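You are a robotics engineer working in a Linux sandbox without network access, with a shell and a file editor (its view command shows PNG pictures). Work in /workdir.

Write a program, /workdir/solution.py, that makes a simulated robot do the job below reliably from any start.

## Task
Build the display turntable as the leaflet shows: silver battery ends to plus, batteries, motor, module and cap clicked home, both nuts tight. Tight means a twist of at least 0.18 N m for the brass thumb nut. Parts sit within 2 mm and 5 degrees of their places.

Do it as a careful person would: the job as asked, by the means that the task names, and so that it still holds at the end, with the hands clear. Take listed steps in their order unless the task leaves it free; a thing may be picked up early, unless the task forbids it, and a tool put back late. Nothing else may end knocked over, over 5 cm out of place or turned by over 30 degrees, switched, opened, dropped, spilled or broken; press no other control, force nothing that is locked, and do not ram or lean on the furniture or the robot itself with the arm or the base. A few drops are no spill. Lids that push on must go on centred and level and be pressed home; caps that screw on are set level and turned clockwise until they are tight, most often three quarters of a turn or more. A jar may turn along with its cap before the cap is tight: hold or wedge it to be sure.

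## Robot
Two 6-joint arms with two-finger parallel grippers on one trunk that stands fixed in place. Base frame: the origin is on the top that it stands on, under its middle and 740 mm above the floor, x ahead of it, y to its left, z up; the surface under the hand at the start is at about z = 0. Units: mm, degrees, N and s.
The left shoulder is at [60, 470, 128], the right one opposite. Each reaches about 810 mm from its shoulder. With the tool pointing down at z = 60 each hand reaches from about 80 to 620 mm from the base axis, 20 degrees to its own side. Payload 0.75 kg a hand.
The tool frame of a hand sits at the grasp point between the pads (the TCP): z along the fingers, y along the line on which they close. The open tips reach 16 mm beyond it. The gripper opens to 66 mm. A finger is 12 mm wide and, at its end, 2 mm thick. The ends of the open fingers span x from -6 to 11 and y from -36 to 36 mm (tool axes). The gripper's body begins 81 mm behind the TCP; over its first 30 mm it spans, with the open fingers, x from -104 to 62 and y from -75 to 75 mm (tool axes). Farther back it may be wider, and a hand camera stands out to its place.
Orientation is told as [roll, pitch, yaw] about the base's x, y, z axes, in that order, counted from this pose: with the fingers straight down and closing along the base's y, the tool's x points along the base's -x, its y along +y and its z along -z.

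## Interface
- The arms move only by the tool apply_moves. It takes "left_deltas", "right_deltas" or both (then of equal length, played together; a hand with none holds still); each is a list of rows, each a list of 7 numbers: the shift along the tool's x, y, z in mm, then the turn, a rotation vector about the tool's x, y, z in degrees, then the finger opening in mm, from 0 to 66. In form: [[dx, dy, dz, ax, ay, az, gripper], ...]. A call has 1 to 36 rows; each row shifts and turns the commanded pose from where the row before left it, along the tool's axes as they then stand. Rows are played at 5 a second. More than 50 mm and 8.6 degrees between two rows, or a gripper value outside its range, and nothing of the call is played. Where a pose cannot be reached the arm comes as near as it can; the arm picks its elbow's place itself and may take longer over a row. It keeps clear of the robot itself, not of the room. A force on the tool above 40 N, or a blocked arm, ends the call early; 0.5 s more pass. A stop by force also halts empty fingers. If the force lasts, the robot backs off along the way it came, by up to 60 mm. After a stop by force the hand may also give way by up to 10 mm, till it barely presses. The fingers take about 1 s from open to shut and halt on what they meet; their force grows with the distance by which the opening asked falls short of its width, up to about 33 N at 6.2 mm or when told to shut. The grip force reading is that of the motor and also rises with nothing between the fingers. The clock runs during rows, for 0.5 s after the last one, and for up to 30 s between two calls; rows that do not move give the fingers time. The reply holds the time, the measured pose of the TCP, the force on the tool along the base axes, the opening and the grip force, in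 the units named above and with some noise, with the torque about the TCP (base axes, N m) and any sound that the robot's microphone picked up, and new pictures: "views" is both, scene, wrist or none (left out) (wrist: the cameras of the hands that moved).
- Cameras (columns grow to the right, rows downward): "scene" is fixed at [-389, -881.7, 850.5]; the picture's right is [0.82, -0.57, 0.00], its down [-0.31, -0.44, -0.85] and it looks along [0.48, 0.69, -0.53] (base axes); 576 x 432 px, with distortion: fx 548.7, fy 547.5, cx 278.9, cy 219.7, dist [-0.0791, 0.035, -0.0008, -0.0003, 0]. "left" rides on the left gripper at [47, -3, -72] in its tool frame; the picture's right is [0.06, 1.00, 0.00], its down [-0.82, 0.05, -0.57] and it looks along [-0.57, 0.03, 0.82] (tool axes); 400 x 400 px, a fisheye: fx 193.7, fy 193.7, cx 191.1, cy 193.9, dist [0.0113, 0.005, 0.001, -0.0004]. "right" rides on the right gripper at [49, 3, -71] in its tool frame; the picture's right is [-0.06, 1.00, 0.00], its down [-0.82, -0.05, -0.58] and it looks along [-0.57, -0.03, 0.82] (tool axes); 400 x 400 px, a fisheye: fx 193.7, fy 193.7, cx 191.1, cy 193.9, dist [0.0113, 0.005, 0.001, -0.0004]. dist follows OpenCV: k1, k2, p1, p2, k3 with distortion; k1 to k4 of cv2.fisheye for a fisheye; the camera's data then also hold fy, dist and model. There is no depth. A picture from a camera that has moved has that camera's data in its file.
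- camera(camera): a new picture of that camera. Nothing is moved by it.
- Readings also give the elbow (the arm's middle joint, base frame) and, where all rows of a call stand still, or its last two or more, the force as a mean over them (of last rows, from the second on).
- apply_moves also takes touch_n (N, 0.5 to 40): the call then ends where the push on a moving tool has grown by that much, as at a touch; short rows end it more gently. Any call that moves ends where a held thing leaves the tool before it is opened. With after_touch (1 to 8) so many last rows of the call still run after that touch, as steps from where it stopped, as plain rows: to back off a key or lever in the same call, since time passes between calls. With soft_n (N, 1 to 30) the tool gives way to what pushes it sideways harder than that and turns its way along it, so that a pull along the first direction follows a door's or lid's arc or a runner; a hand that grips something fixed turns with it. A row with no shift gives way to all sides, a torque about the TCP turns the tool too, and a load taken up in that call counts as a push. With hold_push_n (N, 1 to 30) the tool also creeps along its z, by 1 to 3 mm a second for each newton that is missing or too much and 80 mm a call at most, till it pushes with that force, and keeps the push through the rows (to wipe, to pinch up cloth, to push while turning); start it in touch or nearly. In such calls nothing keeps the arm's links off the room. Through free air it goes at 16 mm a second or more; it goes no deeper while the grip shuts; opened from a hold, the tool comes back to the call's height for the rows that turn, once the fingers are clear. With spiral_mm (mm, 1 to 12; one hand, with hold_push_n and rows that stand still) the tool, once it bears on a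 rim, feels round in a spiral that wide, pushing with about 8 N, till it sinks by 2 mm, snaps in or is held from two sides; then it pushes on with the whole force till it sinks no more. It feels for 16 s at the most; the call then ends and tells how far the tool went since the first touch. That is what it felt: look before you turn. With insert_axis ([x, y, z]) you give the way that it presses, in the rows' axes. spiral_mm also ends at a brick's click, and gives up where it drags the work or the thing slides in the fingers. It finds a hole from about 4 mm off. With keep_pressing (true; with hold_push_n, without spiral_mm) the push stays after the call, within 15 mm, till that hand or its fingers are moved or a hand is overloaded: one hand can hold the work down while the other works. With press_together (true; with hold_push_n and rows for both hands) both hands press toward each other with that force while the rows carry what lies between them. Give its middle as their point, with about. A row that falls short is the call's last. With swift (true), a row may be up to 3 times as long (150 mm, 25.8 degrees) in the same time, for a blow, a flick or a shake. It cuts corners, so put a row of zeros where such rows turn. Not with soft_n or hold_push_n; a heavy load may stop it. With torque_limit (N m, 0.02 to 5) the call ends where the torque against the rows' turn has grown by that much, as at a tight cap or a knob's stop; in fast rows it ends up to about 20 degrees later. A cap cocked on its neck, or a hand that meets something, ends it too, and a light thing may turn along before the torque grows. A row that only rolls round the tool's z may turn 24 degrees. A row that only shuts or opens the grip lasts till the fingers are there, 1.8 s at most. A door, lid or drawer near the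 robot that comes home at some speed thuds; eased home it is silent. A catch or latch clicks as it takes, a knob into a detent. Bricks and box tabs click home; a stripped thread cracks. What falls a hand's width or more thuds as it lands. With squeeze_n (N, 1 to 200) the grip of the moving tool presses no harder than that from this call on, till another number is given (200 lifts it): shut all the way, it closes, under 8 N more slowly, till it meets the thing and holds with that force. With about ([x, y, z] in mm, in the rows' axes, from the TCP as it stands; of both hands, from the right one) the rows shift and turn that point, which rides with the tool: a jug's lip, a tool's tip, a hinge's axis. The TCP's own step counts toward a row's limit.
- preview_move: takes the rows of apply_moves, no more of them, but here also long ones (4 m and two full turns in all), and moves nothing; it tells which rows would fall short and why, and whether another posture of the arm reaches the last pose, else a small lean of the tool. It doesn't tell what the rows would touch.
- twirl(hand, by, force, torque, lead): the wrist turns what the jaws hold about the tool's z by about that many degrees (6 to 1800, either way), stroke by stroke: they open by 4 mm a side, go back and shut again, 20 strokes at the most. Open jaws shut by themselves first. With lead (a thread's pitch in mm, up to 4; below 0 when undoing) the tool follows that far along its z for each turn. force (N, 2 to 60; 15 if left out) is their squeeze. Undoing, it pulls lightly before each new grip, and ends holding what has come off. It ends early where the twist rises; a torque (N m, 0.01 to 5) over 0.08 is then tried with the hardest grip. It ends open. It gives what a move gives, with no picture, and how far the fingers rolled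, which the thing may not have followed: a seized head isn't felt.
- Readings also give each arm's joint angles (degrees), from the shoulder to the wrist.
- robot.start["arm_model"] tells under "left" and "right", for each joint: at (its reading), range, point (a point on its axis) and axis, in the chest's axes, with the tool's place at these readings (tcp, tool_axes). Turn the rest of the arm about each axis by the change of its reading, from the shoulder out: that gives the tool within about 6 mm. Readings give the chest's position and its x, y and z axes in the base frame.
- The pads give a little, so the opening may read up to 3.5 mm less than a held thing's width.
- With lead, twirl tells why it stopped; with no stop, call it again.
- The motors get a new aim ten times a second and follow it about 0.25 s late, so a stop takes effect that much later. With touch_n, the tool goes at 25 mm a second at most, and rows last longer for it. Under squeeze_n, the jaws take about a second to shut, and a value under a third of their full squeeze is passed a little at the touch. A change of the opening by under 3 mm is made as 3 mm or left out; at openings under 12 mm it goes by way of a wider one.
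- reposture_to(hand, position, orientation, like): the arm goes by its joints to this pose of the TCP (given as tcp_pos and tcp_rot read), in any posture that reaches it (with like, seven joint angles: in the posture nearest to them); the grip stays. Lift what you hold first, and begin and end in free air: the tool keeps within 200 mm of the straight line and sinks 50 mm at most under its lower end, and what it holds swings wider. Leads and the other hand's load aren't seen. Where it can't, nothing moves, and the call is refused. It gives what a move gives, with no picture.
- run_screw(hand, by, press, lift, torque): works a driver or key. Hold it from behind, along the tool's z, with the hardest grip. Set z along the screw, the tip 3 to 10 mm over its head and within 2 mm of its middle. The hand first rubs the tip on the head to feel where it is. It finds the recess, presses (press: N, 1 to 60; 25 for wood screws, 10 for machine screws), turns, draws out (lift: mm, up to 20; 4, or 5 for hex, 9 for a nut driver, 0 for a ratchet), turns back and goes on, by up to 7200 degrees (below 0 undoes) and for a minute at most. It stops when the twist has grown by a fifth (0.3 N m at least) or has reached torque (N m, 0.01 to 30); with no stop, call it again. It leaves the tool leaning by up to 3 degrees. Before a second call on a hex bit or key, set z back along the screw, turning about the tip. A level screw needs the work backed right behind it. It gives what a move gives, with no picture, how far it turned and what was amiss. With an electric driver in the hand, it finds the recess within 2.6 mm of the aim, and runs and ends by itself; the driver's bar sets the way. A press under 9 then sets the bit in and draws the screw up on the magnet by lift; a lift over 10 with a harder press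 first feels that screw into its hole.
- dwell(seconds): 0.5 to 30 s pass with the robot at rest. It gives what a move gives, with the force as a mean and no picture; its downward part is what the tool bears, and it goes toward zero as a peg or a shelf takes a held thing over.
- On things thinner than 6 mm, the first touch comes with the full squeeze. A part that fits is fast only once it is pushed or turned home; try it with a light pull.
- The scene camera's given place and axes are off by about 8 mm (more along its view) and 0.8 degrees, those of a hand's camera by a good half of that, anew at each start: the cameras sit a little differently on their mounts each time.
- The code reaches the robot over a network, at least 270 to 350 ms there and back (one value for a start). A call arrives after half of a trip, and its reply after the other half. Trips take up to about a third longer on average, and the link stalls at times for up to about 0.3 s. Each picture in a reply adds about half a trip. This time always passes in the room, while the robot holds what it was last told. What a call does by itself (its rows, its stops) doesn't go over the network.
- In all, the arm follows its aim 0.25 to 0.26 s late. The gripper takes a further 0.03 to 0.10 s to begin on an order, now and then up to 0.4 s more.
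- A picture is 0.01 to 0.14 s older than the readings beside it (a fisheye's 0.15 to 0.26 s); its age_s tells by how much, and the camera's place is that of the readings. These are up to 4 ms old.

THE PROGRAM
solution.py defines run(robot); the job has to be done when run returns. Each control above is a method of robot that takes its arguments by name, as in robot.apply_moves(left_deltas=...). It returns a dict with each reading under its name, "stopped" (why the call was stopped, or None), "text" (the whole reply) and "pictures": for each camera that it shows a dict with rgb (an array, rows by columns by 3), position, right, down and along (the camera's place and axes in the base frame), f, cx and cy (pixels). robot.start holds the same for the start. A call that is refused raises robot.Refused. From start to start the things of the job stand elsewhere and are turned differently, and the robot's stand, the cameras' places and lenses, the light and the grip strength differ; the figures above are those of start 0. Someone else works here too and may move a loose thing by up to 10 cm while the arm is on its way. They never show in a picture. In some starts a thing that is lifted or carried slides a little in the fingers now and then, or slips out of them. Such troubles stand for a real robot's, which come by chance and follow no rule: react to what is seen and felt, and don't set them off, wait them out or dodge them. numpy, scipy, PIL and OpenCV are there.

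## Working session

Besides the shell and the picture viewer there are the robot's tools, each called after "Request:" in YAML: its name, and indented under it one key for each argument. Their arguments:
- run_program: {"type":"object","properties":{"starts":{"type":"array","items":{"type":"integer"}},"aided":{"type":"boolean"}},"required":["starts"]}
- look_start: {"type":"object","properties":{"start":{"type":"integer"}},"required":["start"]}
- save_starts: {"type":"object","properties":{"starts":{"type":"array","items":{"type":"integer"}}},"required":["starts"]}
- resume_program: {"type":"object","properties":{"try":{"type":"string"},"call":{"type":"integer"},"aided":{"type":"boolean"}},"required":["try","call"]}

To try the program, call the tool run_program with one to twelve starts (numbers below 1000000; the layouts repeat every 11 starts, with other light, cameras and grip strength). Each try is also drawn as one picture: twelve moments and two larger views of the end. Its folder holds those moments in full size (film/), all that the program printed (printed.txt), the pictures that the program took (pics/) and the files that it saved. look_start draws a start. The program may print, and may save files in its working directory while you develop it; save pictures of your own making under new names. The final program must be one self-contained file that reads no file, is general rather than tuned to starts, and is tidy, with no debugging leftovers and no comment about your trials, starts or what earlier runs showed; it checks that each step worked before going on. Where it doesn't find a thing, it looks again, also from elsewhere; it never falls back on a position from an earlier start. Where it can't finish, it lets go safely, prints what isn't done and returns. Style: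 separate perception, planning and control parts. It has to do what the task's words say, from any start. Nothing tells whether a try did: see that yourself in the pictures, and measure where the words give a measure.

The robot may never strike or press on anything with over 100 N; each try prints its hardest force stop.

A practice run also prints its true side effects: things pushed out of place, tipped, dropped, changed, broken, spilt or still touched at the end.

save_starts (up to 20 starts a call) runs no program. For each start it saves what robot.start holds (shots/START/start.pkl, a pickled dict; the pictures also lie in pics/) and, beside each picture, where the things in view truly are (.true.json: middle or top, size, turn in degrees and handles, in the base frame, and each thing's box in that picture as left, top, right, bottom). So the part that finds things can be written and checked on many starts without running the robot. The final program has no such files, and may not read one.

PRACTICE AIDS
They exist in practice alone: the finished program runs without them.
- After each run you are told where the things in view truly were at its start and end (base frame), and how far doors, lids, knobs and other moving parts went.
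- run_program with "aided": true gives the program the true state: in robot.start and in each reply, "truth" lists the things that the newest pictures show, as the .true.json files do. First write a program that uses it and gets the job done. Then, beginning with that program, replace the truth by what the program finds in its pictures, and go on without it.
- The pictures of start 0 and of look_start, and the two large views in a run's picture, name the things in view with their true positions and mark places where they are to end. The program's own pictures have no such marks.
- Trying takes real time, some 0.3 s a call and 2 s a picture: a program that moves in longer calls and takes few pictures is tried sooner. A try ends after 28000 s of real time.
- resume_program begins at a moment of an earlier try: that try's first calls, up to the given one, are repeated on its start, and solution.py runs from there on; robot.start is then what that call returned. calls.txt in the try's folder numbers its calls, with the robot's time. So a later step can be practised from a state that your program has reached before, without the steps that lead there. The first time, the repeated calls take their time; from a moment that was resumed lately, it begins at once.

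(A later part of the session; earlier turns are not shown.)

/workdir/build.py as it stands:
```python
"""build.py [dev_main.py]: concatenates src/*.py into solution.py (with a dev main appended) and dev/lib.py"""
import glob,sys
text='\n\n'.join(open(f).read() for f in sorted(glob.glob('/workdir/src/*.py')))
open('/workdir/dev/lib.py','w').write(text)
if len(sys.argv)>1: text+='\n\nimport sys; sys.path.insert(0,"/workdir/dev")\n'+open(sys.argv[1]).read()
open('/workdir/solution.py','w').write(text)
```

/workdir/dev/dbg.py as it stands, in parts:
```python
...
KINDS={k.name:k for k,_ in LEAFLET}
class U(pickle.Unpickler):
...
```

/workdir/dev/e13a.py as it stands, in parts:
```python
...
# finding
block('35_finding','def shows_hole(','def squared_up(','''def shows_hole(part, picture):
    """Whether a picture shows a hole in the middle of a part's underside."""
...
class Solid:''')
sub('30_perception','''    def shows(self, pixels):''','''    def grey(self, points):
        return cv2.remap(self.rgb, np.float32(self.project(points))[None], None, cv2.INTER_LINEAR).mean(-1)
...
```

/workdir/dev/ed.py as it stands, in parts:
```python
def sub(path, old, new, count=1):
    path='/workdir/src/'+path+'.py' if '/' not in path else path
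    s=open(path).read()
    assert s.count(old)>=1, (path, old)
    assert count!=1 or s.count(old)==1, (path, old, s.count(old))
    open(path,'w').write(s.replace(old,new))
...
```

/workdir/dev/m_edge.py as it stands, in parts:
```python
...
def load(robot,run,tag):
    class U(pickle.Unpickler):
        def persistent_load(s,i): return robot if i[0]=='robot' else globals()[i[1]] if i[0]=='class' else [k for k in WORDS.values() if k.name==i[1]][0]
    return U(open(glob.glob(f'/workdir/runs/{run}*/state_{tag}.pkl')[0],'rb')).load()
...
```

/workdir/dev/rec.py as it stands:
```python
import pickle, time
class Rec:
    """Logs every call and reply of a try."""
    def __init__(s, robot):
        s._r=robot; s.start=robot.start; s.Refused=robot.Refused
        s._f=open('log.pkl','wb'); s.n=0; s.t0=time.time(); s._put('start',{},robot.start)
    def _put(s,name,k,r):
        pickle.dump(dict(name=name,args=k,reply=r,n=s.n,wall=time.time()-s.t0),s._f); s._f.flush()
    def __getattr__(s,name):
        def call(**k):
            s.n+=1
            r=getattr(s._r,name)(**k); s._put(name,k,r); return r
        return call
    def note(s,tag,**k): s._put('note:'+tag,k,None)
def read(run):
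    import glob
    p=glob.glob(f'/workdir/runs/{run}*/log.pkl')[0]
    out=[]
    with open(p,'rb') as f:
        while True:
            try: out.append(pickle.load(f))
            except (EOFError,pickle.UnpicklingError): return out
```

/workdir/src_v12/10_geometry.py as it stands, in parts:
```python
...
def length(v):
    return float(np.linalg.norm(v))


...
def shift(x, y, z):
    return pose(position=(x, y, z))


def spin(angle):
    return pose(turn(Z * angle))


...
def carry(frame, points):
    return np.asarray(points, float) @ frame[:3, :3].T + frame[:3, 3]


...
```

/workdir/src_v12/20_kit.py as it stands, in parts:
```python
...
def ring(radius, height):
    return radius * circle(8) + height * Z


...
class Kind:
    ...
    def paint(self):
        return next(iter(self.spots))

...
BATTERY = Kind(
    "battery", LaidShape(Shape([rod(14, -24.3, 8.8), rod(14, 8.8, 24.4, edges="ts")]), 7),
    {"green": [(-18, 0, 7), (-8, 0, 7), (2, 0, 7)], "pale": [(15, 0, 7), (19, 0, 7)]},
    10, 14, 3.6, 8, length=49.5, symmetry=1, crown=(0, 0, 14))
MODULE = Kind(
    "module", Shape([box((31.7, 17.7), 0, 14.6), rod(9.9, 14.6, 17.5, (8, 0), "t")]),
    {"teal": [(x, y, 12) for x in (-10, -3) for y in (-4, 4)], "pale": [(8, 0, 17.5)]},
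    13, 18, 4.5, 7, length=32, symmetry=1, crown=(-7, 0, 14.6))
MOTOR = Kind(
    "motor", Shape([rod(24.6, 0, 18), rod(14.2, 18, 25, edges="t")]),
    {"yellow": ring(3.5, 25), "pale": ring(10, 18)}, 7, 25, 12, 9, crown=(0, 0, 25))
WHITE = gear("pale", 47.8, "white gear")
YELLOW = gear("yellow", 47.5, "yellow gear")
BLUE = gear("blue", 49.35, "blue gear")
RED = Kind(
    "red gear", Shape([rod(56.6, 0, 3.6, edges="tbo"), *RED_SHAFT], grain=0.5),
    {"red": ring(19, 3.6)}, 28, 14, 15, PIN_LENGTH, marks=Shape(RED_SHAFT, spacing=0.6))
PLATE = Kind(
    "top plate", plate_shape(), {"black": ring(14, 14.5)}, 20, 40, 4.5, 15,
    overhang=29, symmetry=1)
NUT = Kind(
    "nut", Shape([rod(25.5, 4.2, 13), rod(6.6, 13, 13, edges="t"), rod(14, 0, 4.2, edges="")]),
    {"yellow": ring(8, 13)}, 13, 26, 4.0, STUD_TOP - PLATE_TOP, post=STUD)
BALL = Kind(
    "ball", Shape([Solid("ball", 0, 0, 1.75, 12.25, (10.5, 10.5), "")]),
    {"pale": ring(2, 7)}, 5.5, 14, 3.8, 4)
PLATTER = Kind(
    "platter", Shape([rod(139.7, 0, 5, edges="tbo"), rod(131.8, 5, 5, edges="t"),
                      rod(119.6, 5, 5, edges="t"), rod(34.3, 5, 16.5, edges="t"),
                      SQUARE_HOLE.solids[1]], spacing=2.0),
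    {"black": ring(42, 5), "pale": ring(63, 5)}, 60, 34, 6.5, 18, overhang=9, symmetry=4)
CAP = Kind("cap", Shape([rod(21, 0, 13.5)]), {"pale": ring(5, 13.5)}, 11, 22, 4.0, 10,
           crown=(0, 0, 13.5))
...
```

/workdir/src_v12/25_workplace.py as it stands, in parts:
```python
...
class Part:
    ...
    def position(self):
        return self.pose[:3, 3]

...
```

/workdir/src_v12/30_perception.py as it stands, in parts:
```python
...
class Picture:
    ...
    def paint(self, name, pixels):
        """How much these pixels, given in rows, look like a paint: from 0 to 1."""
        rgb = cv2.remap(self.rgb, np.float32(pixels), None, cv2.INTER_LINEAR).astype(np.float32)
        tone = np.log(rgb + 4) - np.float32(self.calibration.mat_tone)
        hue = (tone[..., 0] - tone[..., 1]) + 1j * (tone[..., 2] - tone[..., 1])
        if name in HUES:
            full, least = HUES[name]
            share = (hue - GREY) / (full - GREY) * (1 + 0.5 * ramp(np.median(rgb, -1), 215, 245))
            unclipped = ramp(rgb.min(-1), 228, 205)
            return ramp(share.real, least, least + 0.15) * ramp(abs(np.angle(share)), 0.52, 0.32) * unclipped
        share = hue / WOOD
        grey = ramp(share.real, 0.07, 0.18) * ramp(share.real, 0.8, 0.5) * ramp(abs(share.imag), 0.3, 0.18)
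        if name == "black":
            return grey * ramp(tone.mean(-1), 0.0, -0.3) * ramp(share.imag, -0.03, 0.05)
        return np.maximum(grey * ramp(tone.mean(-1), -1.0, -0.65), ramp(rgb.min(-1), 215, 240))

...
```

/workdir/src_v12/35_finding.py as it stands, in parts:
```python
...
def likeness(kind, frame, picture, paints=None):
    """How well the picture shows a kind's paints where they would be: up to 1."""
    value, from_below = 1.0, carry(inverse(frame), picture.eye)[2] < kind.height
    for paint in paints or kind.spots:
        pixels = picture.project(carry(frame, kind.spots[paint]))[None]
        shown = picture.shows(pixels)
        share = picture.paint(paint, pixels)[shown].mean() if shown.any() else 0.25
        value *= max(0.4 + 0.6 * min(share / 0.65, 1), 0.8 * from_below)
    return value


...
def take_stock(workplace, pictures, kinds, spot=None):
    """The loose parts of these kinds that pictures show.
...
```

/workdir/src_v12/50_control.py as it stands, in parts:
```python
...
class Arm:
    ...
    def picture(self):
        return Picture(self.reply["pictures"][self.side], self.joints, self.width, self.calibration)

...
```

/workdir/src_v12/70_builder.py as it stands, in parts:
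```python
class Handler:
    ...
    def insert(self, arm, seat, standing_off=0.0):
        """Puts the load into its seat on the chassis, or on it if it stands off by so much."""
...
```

```bash
cd /workdir/dev; cat > t204.py <<'EOF'
# evaluate take_stock on cached surveys
from dbg import *
import sys,os
WORDS={'battery':BATTERY,'module':MODULE,'motor':MOTOR,'white':WHITE,'yellow':YELLOW,'blue':BLUE,'red d':RED,'top plate':PLATE,'nut':NUT,'ball':BALL,'platter':PLATTER,'cap':CAP}
def kind_of(t): return next((k for w,k in WORDS.items() if w in t['name']),None)
files=sorted(glob.glob('surv/*.pkl'))[int(sys.argv[1])::2]
kinds=[KINDS[k] for k in sys.argv[2].split(',')]
for f in files:
    w,ps,T=U(open(f,'rb')).load()
    w.loose=[p for p in w.loose if p.kind not in kinds]
    found=take_stock(w,ps,kinds); out=[]
    for k in kinds:
        tr=[t for t in T if kind_of(t) is k]; seen=[]
        for t in tr:
            if any(length(np.subtract(t['centre'],c))<10 for c in seen): continue
            seen.append(t['centre'])
            m=[p for p in found if p.kind is k and length((carry(p.pose,k.height/2*Z)-t['centre'])[:2])<14]
            out.append(f"{k.name[:3]}{'/%d'%t['tilt'] if t['tilt']>5 else ''} "+(f"{m[0].score:.2f}" if m else 'MISS'))
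        out+=[f"FALSE {k.name[:3]} {p.score:.2f} {p.position.round()}" for p in found if p.kind is k and not any(length((carry(p.pose,k.height/2*Z)-t['centre'])[:2])<14 for t in tr)]
    print(f[5:-4],' | '.join(out),flush=True)
EOF
cat > par.sh <<'EOF'
#!/bin/bash
s=$1; shift
(OMP_NUM_THREADS=1 python3 $s 0 "$@" > a.out 2>&1 & OMP_NUM_THREADS=1 python3 $s 1 "$@" > b.out 2>&1; wait); cat a.out b.out | sort
EOF
chmod +x par.sh; time ./par.sh t204.py "yellow gear,nut,motor"
```

```text
038_start33 yel 0.73 | nut 0.76 | nut 0.78 | mot 0.69
038_start34 yel 0.75 | yel MISS | nut 0.76 | nut 0.78 | mot 0.65
038_start35 yel 0.80 | yel MISS | nut/51 0.59 | nut/47 0.63 | mot 0.61
038_start36 yel 0.77 | yel MISS | nut 0.78 | nut 0.80 | mot 0.63
038_start37 yel 0.77 | yel MISS | nut 0.77 | nut 0.77 | mot 0.71
038_start38 yel/23 0.71 | yel MISS | nut 0.77 | nut 0.78 | mot 0.72
038_start39 yel MISS | yel MISS | FALSE yel 0.78 [ 253. -185.    9.] | nut MISS | nut MISS | FALSE nut 0.78 [321. 103.   9.] | FALSE nut 0.75 [ 219. -113.    9.] | mot MISS | FALSE mot 0.70 [201.  93.   9.]
038_start40 yel 0.73 | yel MISS | nut 0.74 | nut 0.78 | mot 0.45
038_start41 yel/18 0.69 | yel MISS | nut 0.68 | nut 0.72 | mot 0.66
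038_start42 yel MISS | yel MISS | FALSE yel 0.75 [260.  14.  10.] | nut MISS | nut/54 MISS | FALSE nut 0.79 [332.  -9.   9.] | FALSE nut 0.59 [225. 210.   6.] | mot 0.71
038_start43 yel 0.73 | nut 0.72 | nut 0.79 | mot 0.70
039_start44 yel 0.72 | yel MISS | nut 0.75 | nut 0.77 | mot 0.63
039_start45 yel 0.75 | nut 0.78 | nut 0.80 | mot 0.68
039_start46 yel 0.76 | yel MISS | nut/51 0.55 | nut/47 0.58 | mot 0.62
039_start47 yel 0.76 | yel MISS | nut 0.75 | nut 0.71 | mot 0.67
039_start48 yel MISS | yel MISS | FALSE yel 0.76 [ 183. -149.   11.] | nut 0.77 | nut 0.79 | mot 0.70
039_start49 yel/23 0.66 | yel MISS | nut 0.78 | nut 0.79 | mot 0.72
039_start50 yel MISS | yel MISS | FALSE yel 0.77 [ 253. -185.   10.] | nut MISS | nut MISS | FALSE nut 0.79 [ 219. -114.    9.] | FALSE nut 0.78 [321. 104.   9.] | mot MISS | FALSE mot 0.67 [201.  93.   9.]
039_start51 yel 0.73 | yel MISS | nut 0.76 | nut 0.79 | mot 0.45
039_start52 yel/18 0.69 | yel MISS | nut 0.71 | nut 0.75 | mot 0.73
039_start53 yel MISS | yel MISS | FALSE yel 0.72 [260.  15.  10.] | nut MISS | nut/54 MISS | FALSE nut 0.79 [331.  -9.   9.] | FALSE nut 0.57 [225. 209.   3.] | mot 0.68
039_start54 yel 0.75 | nut 0.72 | nut 0.75 | mot 0.70
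039_start55 yel 0.73 | yel MISS | nut 0.78 | nut 0.73 | mot 0.63
real	0m29.460s
user	0m52.182s
sys	0m2.978s
```

```bash
cd /workdir/dev; python3 - <<'EOF'
from ed import *
sub('t204.py',"    w.loose=[p for p in w.loose if p.kind not in kinds]\n","""    w.loose=[p for p in w.loose if p.kind not in kinds]
    C=[t for t in T if 'chassis' in t['name']][0]; M=w.chassis@spin(-90-C['yaw'])@shift(-C['centre'][0],-C['centre'][1],0)
    T=[t|{'centre':carry(M,np.array(t['centre'],float))} for t in T if kind_of(t) and 'yellow' not in t['name'] or 'yellow' in t['name'] and 'gear' in t['name']]
""")
EOF
cat ed.py; python3 - <<'EOF'
import sys; sys.path.insert(0,'/workdir/dev')
from dbg import *
w,ps,T=U(open('/workdir/dev/surv/038_start34.pkl','rb')).load(); print([t['name'] for t in T])
EOF
```

```text
def sub(path, old, new, count=1):
    path='/workdir/src/'+path+'.py' if '/' not in path else path
    s=open(path).read()
    assert s.count(old)>=1, (path, old)
    assert count!=1 or s.count(old)==1, (path, old, s.count(old))
    open(path,'w').write(s.replace(old,new))
def block(path, start, end, new):
    """replaces from `start` up to (not including) `end`"""
    path='/workdir/src/'+path+'.py' if '/' not in path else path
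    s=open(path).read()
    assert s.count(start)==1, (start, s.count(start))
    i=s.index(start); j=len(s) if end is None else s.index(end,i+len(start))
    open(path,'w').write(s[:i]+new+s[j:])
['white gear', 'yellow gear', 'blue gear', 'red drive gear', 'clear top plate', 'steel ball', 'steel ball', 'black platter', 'green battery', 'green battery', 'brass thumb nut', 'brass thumb nut', 'round motor', 'speed module', 'silver centre cap', 'turntable chassis', 'turntable leaflet', 'steel ball', 'yellow paint bottle', 'turntable project board', 'small colour cup', 'needle oil bottle']Traceback (most recent call last):
  File "<stdin>", line 2, in <module>
  File "/workdir/dev/ed.py", line 3, in sub
    s=open(path).read()
      ~~~~^^^^^^
FileNotFoundError: [Errno 2] No such file or directory: '/workdir/src/t204.py.py'
```

```bash
cd /workdir/dev; python3 - <<'EOF'
from ed import *
sub('./t204.py',"    w.loose=[p for p in w.loose if p.kind not in kinds]\n","""    w.loose=[p for p in w.loose if p.kind not in kinds]
    C=[t for t in T if 'chassis' in t['name']][0]; M=w.chassis@spin(-90-C['yaw'])@shift(-C['centre'][0],-C['centre'][1],0)
    T=[t|{'centre':carry(M,np.array(t['centre'],float))} for t in T if 'bottle' not in t['name']]
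""")
sub('35_finding',"""        share = picture.paint(paint, pixels)[shown].mean() if shown.any() else 0.25
""","""        share = picture.paint(paint, pixels)[shown].mean() if shown.any() else 0.25
""")
sub('30_perception','''        """How much these pixels, given in rows, look like a paint: from 0 to 1."""
''','''        """How much these pixels, given in rows, look like a paint: from 0 to 1."""
        if name == "steel":  # it mirrors its surroundings, none of which is brass
            return 1 - self.paint("yellow", pixels)
''')
sub('20_kit','"pale": ring(10, 18)','"steel": ring(10.5, 18)')
sub('20_kit','{"yellow": ring(8, 13)}','{"yellow": ring(10, 13)}')
EOF
cd ..; python3 build.py dev/m_full.py; cd dev; ./par.sh t204.py "yellow gear,nut,motor"; python3 t202.py | cut -c1-130
```

```text
      ~~~~~~~~~~~~~~~~~~~~~~~~~~~~~~~~~~~~~~~~^^^
      ~~~~~~~~~~~~~~~~~~~~~~~~~~~~~~~~~~~~~~~~^^^
    C=[t for t in T if 'chassis' in t['name']][0]; M=w.chassis@spin(-90-C['yaw'])@shift(-C['centre'][0],-C['centre'][1],0)
    C=[t for t in T if 'chassis' in t['name']][0]; M=w.chassis@spin(-90-C['yaw'])@shift(-C['centre'][0],-C['centre'][1],0)
  File "/workdir/dev/t204.py", line 11, in <module>
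  File "/workdir/dev/t204.py", line 11, in <module>
038_start34 yel 0.75 | nut 0.76 | nut 0.78 | mot 0.65
038_start36 yel 0.77 | nut 0.78 | nut 0.80 | mot 0.63
038_start38 yel/23 0.71 | nut 0.77 | nut 0.78 | mot 0.72
038_start40 yel 0.73 | nut 0.74 | nut 0.78 | mot 0.59
038_start42 yel 0.75 | nut 0.79 | nut/54 0.59 | mot 0.71
039_start44 yel 0.72 | nut 0.75 | nut 0.77 | mot 0.63
039_start46 yel 0.76 | nut/51 0.55 | nut/47 0.58 | mot 0.62
039_start48 yel 0.76 | nut 0.77 | nut 0.79 | mot 0.70
039_start50 yel 0.77 | nut 0.78 | nut 0.79 | mot 0.67 | FALSE mot 0.41 [214. -96.  10.]
039_start52 yel/18 0.69 | nut 0.71 | nut 0.75 | mot 0.73
IndexError: list index out of range
IndexError: list index out of range
Traceback (most recent call last):
Traceback (most recent call last):
57 [-3.93 -0.65  2.48  0.63 -1.94  0.  ] 0.6313838789921224 36.940949038608125Traceback (most recent call last):
  File "/workdir/dev/t202.py", line 20, in <module>
    print('  ',p.n,round(length(p.eye-p.t['centre'])),'fit %.2f'%f.score,'y %.2f pale %.2f'%(likeness(MOTOR,f.pose,p,['yellow']),likeness(MOTOR,f.pose,p,['pale'])),[round(b.strength,2) for b in bl],[(x.kind.name,round(float(x.score),2),round(tilt_of(x.pose)),round(length(x.position-F.pose[:3,3]))) for x in r])
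                                                                                                                                 ~~~~~~~~^^^^^^^^^^^^^^^^^^^^^^^^^
  File "/workdir/dev/lib.py", line 1141, in likeness
    pixels = picture.project(carry(frame, kind.spots[paint]))[None]
                                          ~~~~~~~~~~^^^^^^^
KeyError: 'pale'
```

```bash
cd /workdir/dev; python3 - <<'EOF'
from ed import *
sub('./t204.py',"C=[t for t in T if 'chassis' in t['name']][0]; M=w.chassis@spin(-90-C['yaw'])@shift(-C['centre'][0],-C['centre'][1],0)","C=[t for t in T if 'chassis' in t['name']]; M=w.chassis@spin(-90-C[0]['yaw'])@shift(-C[0]['centre'][0],-C[0]['centre'][1],0) if C else np.eye(4)")
sub('./t202.py',"['pale']","['steel']")
EOF
./par.sh t204.py "yellow gear,nut,motor"; python3 t202.py | cut -c1-130
```

```text
038_start33 yel 0.73 | nut 0.76 | nut 0.78 | mot 0.71
038_start34 yel 0.75 | nut 0.76 | nut 0.78 | mot 0.65
038_start35 yel 0.80 | nut/51 0.59 | nut/47 0.63 | mot 0.61
038_start36 yel 0.77 | nut 0.78 | nut 0.80 | mot 0.63
038_start37 yel 0.77 | nut 0.77 | nut 0.77 | mot 0.71
038_start38 yel/23 0.71 | nut 0.77 | nut 0.78 | mot 0.72
038_start39 yel 0.78 | nut 0.78 | nut 0.75 | mot 0.70
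038_start40 yel 0.73 | nut 0.74 | nut 0.78 | mot 0.59
038_start41 yel/18 0.69 | nut 0.68 | nut 0.72 | mot 0.66
038_start42 yel 0.75 | nut 0.79 | nut/54 0.59 | mot 0.71
038_start43 yel 0.73 | nut 0.72 | nut 0.79 | mot 0.70
039_start44 yel 0.72 | nut 0.75 | nut 0.77 | mot 0.63
039_start45 yel 0.75 | nut 0.78 | nut 0.80 | mot 0.68
039_start46 yel 0.76 | nut/51 0.55 | nut/47 0.58 | mot 0.62
039_start47 yel 0.76 | nut 0.75 | nut 0.71 | mot 0.67
039_start48 yel 0.76 | nut 0.77 | nut 0.79 | mot 0.70
039_start49 yel/23 0.66 | nut 0.78 | nut 0.79 | mot 0.72
039_start50 yel 0.77 | nut 0.78 | nut 0.79 | mot 0.67 | FALSE mot 0.41 [214. -96.  10.]
039_start51 yel 0.73 | nut 0.76 | nut 0.79 | mot 0.65
039_start52 yel/18 0.69 | nut 0.71 | nut 0.75 | mot 0.73
039_start53 yel 0.72 | nut 0.79 | nut/54 0.57 | mot 0.68
039_start54 yel 0.75 | nut 0.72 | nut 0.75 | mot 0.70
039_start55 yel 0.73 | nut 0.78 | nut 0.73 | mot 0.63
57 [-3.93 -0.65  2.48  0.63 -1.94  0.  ] 0.6313838789921224 36.940949038608125
   76 150 fit 0.62 y 1.00 pale 1.00 [0.78] [('motor', 0.59, 38, 1), ('nut', 0.38, 0, 11)]
   344 225 fit 0.63 y 1.00 pale 0.98 [0.81] [('motor', 0.58, 39, 1), ('nut', 0.4, 0, 13)]
   352 226 fit 0.62 y 1.00 pale 1.00 [0.8] [('motor', 0.58, 39, 2), ('nut', 0.29, 37, 5)]
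   354 213 fit 0.58 y 1.00 pale 0.98 [0.82] [('motor', 0.54, 37, 1), ('nut', 0.33, 32, 6)]
   366 229 fit 0.68 y 1.00 pale 1.00 [0.84] [('motor', 0.63, 37, 1), ('nut', 0.39, 0, 10)]
   393 185 fit 0.68 y 1.00 pale 1.00 [0.82] [('motor', 0.63, 37, 1), ('nut', 0.38, 0, 11)]
   394 170 fit 0.63 y 1.00 pale 1.00 [0.83] [('motor', 0.6, 36, 0), ('nut', 0.34, 26, 8)]
   398 226 fit 0.60 y 1.00 pale 1.00 [0.82] [('motor', 0.57, 39, 1), ('nut', 0.4, 0, 11)]
   528 165 fit 0.65 y 1.00 pale 1.00 [0.8] [('motor', 0.6, 38, 2), ('nut', 0.37, 0, 11)]
62 [-2.58 -3.21  3.44 -0.51 -0.27 -0.  ] 0.6179899979263751 43.281978162041966
   79 141 fit 0.66 y 1.00 pale 1.00 [0.79] [('motor', 0.63, 44, 1), ('nut', 0.38, 0, 15)]
   169 230 fit 0.65 y 1.00 pale 1.00 [0.81] [('motor', 0.61, 45, 2), ('nut', 0.29, 44, 4)]
   242 187 fit 0.69 y 1.00 pale 1.00 [0.75] [('motor', 0.34, 0, 15), ('nut', 0.1, 0, 38)]
   263 220 fit 0.62 y 1.00 pale 0.98 [0.82] [('motor', 0.58, 44, 1), ('nut', 0.29, 55, 6)]
   277 212 fit 0.65 y 1.00 pale 0.98 [0.81] [('motor', 0.6, 43, 2), ('nut', 0.34, 42, 5)]
   306 156 fit 0.63 y 1.00 pale 1.00 [0.71] [('motor', 0.59, 43, 1), ('nut', 0.35, 21, 12)]
   353 156 fit 0.61 y 1.00 pale 1.00 [0.79] [('motor', 0.56, 44, 1), ('nut', 0.45, 0, 12)]
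   367 166 fit 0.64 y 1.00 pale 1.00 [0.71] [('motor', 0.61, 42, 0), ('nut', 0.4, 24, 13)]
   382 175 fit 0.56 y 1.00 pale 1.00 [0.74] [('motor', 0.53, 44, 1), ('nut', 0.35, 0, 14)]
63 [-8.79  1.22  1.39 -2.59 21.03 -0.03] 0.3630069469755903 16.11444180498133
   79 141 fit 0.45 y 0.86 pale 1.00 [0.79] [('motor', 0.59, 41, 4), ('nut', 0.47, 0, 8)]
   110 157 fit 0.25 y 0.98 pale 0.98 [0.78] [('motor', 0.52, 44, 8), ('nut', 0.36, 54, 7)]
   183 227 fit 0.44 y 0.75 pale 1.00 [0.8] [('motor', 0.59, 38, 4), ('nut', 0.41, 0, 9)]
   500 185 fit 0.31 y 0.97 pale 1.00 [0.75] [('motor', 0.57, 39, 4), ('nut', 0.42, 0, 12)]
   543 227 fit 0.44 y 1.00 pale 0.98 [0.7] [('motor', 0.59, 39, 3), ('nut', 0.37, 50, 6)]
   555 228 fit 0.54 y 1.00 pale 0.98 [0.77] [('motor', 0.57, 38, 4), ('nut', 0.33, 52, 7)]
   568 229 fit 0.45 y 0.86 pale 1.00 [0.84] [('motor', 0.64, 22, 6), ('nut', 0.41, 0, 9)]
   595 202 fit 0.47 y 0.75 pale 1.00 [0.82] [('motor', 0.65, 39, 5), ('nut', 0.45, 0, 8)]
   597 183 fit 0.38 y 0.80 pale 1.00 [0.79] [('motor', 0.61, 39, 4), ('nut', 0.39, 0, 12)]
56 [-8.73  0.07  2.42  0.62 -0.42 -0.  ] 0.5283544907514078 44.387993993542935
   79 143 fit 0.55 y 1.00 pale 1.00 [0.82] [('motor', 0.52, 46, 2), ('nut', 0.36, 59, 10)]
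   215 232 fit 0.54 y 1.00 pale 0.99 [0.71] [('motor', 0.5, 46, 1), ('nut', 0.24, 51, 15)]
   218 231 fit 0.67 y 1.00 pale 1.00 [0.82] [('motor', 0.62, 47, 1), ('nut', 0.29, 0, 13)]
   426 228 fit 0.63 y 1.00 pale 1.00 [0.8] [('motor', 0.59, 45, 2), ('nut', 0.27, 54, 9)]
   452 220 fit 0.60 y 1.00 pale 1.00 [0.84] [('motor', 0.56, 44, 1), ('nut', 0.35, 68, 4)]
   480 225 fit 0.55 y 1.00 pale 1.00 [0.81] [('motor', 0.53, 44, 2), ('nut', 0.26, 52, 11)]
   523 162 fit 0.58 y 1.00 pale 1.00 [0.8] [('motor', 0.55, 43, 2), ('nut', 0.36, 58, 8)]
   524 145 fit 0.63 y 1.00 pale 1.00 [0.81] [('motor', 0.58, 44, 0), ('nut', 0.34, 41, 5)]
66 [-3.46 -0.15  2.55  0.   -1.55  0.  ] 0.47907025138154713 31.55121454204736
   87 144 fit 0.54 y 1.00 pale 1.00 [0.76] [('motor', 0.5, 32, 1), ('nut', 0.24, 53, 3)]
   89 163 fit 0.65 y 1.00 pale 1.00 [0.81] [('motor', 0.6, 32, 1), ('nut', 0.26, 30, 12)]
   97 233 fit 0.54 y 1.00 pale 1.00 [0.84] [('motor', 0.5, 32, 1), ('nut', 0.29, 0, 10)]
   122 153 fit 0.42 y 1.00 pale 1.00 [0.82] [('motor', 0.39, 30, 2), ('nut', 0.36, 51, 5)]
   124 152 fit 0.43 y 1.00 pale 1.00 [0.83] [('motor', 0.4, 31, 1), ('nut', 0.14, 0, 20)]
   131 150 fit 0.53 y 1.00 pale 0.98 [0.76] [('motor', 0.49, 33, 3), ('nut', 0.38, 0, 14)]
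   151 163 fit 0.48 y 1.00 pale 1.00 [0.78] [('motor', 0.45, 32, 1), ('nut', 0.36, 25, 12)]
   503 222 fit 0.60 y 1.00 pale 1.00 [0.84] [('motor', 0.56, 34, 1), ('nut', 0.39, 0, 11)]
   515 220 fit 0.53 y 1.00 pale 1.00 [0.82] [('motor', 0.5, 33, 1), ('nut', 0.23, 27, 9)]
```

```bash
cd /workdir; grep -nE "STEP 3" -A70 runs/040_start56*/out.txt | grep -v SURVEY | cut -c1-220 | sed -n 8,62p
```

```text
283-  inspect left [('nut', [303.4, 522.3, 5.0], 29, np.float64(0.42))]
284-  strays [([304.0, 514.0, 9.0], 44, np.float64(0.33)), ([304.0, 514.0, 9.0], 44, np.float64(0.33)), ([304.0, 514.0, 9.0], 44, np.float64(0.3))]
285-TROUBLE the motor is not where it was seen
287-  strays [([209.0, -214.0, 25.0], 162, np.float64(0.35)), ([215.0, -213.0, 17.0], 127, np.float64(0.28)), ([234.0, -37.0, 37.0], 143, np.float64(0.27))]
289-  strays [([203.0, -214.0, 18.0], 150, np.float64(0.34)), ([305.0, 514.0, 9.0], 45, np.float64(0.33)), ([305.0, 514.0, 9.0], 45, np.float64(0.32))]
290-TROUBLE no motor is to be seen
292-  strays [([303.0, 505.0, 10.0], 72, np.float64(0.26)), ([294.0, 507.0, 8.0], 88, np.float64(0.26)), ([309.0, 510.0, 30.0], 112, np.float64(0.23))]
293-  tight travel 85.68 [356.19 619.88 167.79] [179.53 609.26 166.28] 203.78 12.20 11.20
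294-  tight travel 86.46 [182.22 609.07 170.  ] [340.1 440.  220.1] 184.97 15.87 14.87
296-  inspect left [('nut', [304.2, 521.8, 6.4], 31, np.float64(0.39))]
297-  strays [([304.0, 514.0, 9.0], 44, np.float64(0.28)), ([304.0, 514.0, 9.0], 45, np.float64(0.27)), ([304.0, 514.0, 9.0], 45, np.float64(0.26))]
298-TROUBLE the motor is not where it was seen
300-  strays [([225.0, -124.0, 132.0], 106, np.float64(0.33)), ([226.0, -125.0, 131.0], 107, np.float64(0.32)), ([312.0, 509.0, 27.0], 98, np.float64(0.28))]
302-  strays [([198.0, -211.0, 28.0], 159, np.float64(0.38)), ([304.0, 514.0, 9.0], 45, np.float64(0.26)), ([305.0, 535.0, 51.0], 164, np.float64(0.26))]
303-TROUBLE no motor is to be seen
305-  strays [([304.0, 502.0, 15.0], 79, np.float64(0.33)), ([228.0, -64.0, 29.0], 158, np.float64(0.27)), ([224.0, -61.0, 34.0], 167, np.float64(0.26))]
306-  tight travel 82.94 [356.19 619.09 167.6 ] [179.53 609.26 166.28] 203.86 12.81 11.81
307-  tight travel 85.53 [179.75 609.46 172.16] [340.1 440.  220.1] 184.97 15.74 14.74
309-  inspect left [('motor', [304.4, 514.1, 8.7], 45, np.float64(0.38))]
310-  strays [([304.0, 514.0, 8.0], 44, np.float64(0.32)), ([304.0, 514.0, 9.0], 45, np.float64(0.31)), ([300.0, 515.0, 27.0], 132, np.float64(0.3))]
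311-PLAN motor left 5.20 (14.0, 25) None
312-  track [ 0.33  0.59  0.12 -0.18  0.08  0.  ] 0.57 0.57 117
313-     glide [-0.01  0.36 13.58] [ 0.12  0.06 -0.11] [0.2 0.4 3. ] 0 
314-     glide [ 0.76  1.11 11.08] [0.21 0.05 0.09] [ 0.6 -0.2  3.9] 0 
315-     glide [0.   0.35 8.32] [0.19 0.03 0.08] [ 1.2 -0.1  3. ] 0 
316-     glide [0.53 0.5  5.56] [ 0.17  0.01 -0.03] [0.4 0.6 2.2] 0 
317-     glide [-0.55 -0.25  3.59] [ 0.15 -0.   -0.13] [1.  0.8 3.5] 0 
318-     glide [0.   0.28 0.34] [ 0.13 -0.02 -0.14] [1.  0.4 2.9] 0 
319-  track [-0.22  0.02  0.18 -0.46 -0.32 -0.  ] 0.53 0.53 114
320-  miss [-0.11  0.13  0.09] [1.15 0.25 3.14]
321-  closed 24.40 [1.65 1.31 2.66]
322-  inhand [-0.1   1.39 -0.38  4.38  0.   -0.  ] 0.40 0.50
323-    pic 751 held [ 5.65  0.38 28.11] tilt 0.90 w 24.40 [([330.0, 98.0, 72.0], 7)] 
324-  chassis [ 0.28  0.98 -0.4   0.07 -0.12 -0.07] 0.66 361
325-     glide [ 0.88  1.29 21.94] [0.16 0.03 0.13] [0.1 0.8 2.3] 0 
326-     glide [ 1.13  0.85 20.23] [ 0.11 -0.06  0.12] [ 0.5 -0.5  2.9] 0 
327-     glide [ 0.16 -0.17 18.14] [ 0.11 -0.07  0.11] [ 1.4 -0.7  2.6] 0 
328-     glide [ 0.25 -0.66 16.01] [-0.03 -0.09 -0.03] [ 1.2 -0.9  2.6] 0 
329-     glide [-0.06 -0.48 13.41] [-0.03 -0.09 -0.04] [ 0.4 -0.7  2.2] 0 
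330-     glide [ 0.13 -0.69 11.51] [-0.03 -0.09 -0.05] [ 0.8 -1.1  2.9] 0 
331-     glide [-0.59  0.37 10.22] [ 0.1  -0.05 -0.12] [ 0.8 -1.6  2.4] 0 
332-  at [-0.59  0.37 10.22]
333-     glide [-0.75  0.31  8.1 ] [ 0.02  0.01 -0.16] [ 0.7 -1.2  3. ] 0 
334-     glide [-0.85  0.5   7.2 ] [ 0.02  0.01 -0.17] [-1.9  0.5  7.3] 0 
335-     glide [-0.9   0.54  6.92] [ 0.1  -0.05 -0.14] [-0.5  1.4  9.5] 0.52 
336-  down 6.92 
337-     push 6.00 [-1.33  0.88  6.04] [0.15 0.03 0.06] [ 1.9 -1.7  5. ] 
338-     push 6.00 [-1.33  0.88  5.94] [0.15 0.03 0.06] [ 1.5 -2.4  4.2] 
339-     push 11.00 [-1.14  0.78  4.4 ] [-0.01  0.14  0.1 ] [ 1.8 -3.   9.9] 
340-     push 11.00 [-1.24  0.77  3.4 ] [-0.01  0.14  0.09] [ 2.7 -2.9 12.7] 
341-     push 11.00 [-1.24  0.87  3.1 ] [-0.01  0.14  0.09] [ 1.6 -2.3 12. ] 
342-     push 16.00 [-1.34  0.76  2.6 ] [-0.01  0.14  0.09] [ 1.7 -1.4 15.3] 
```

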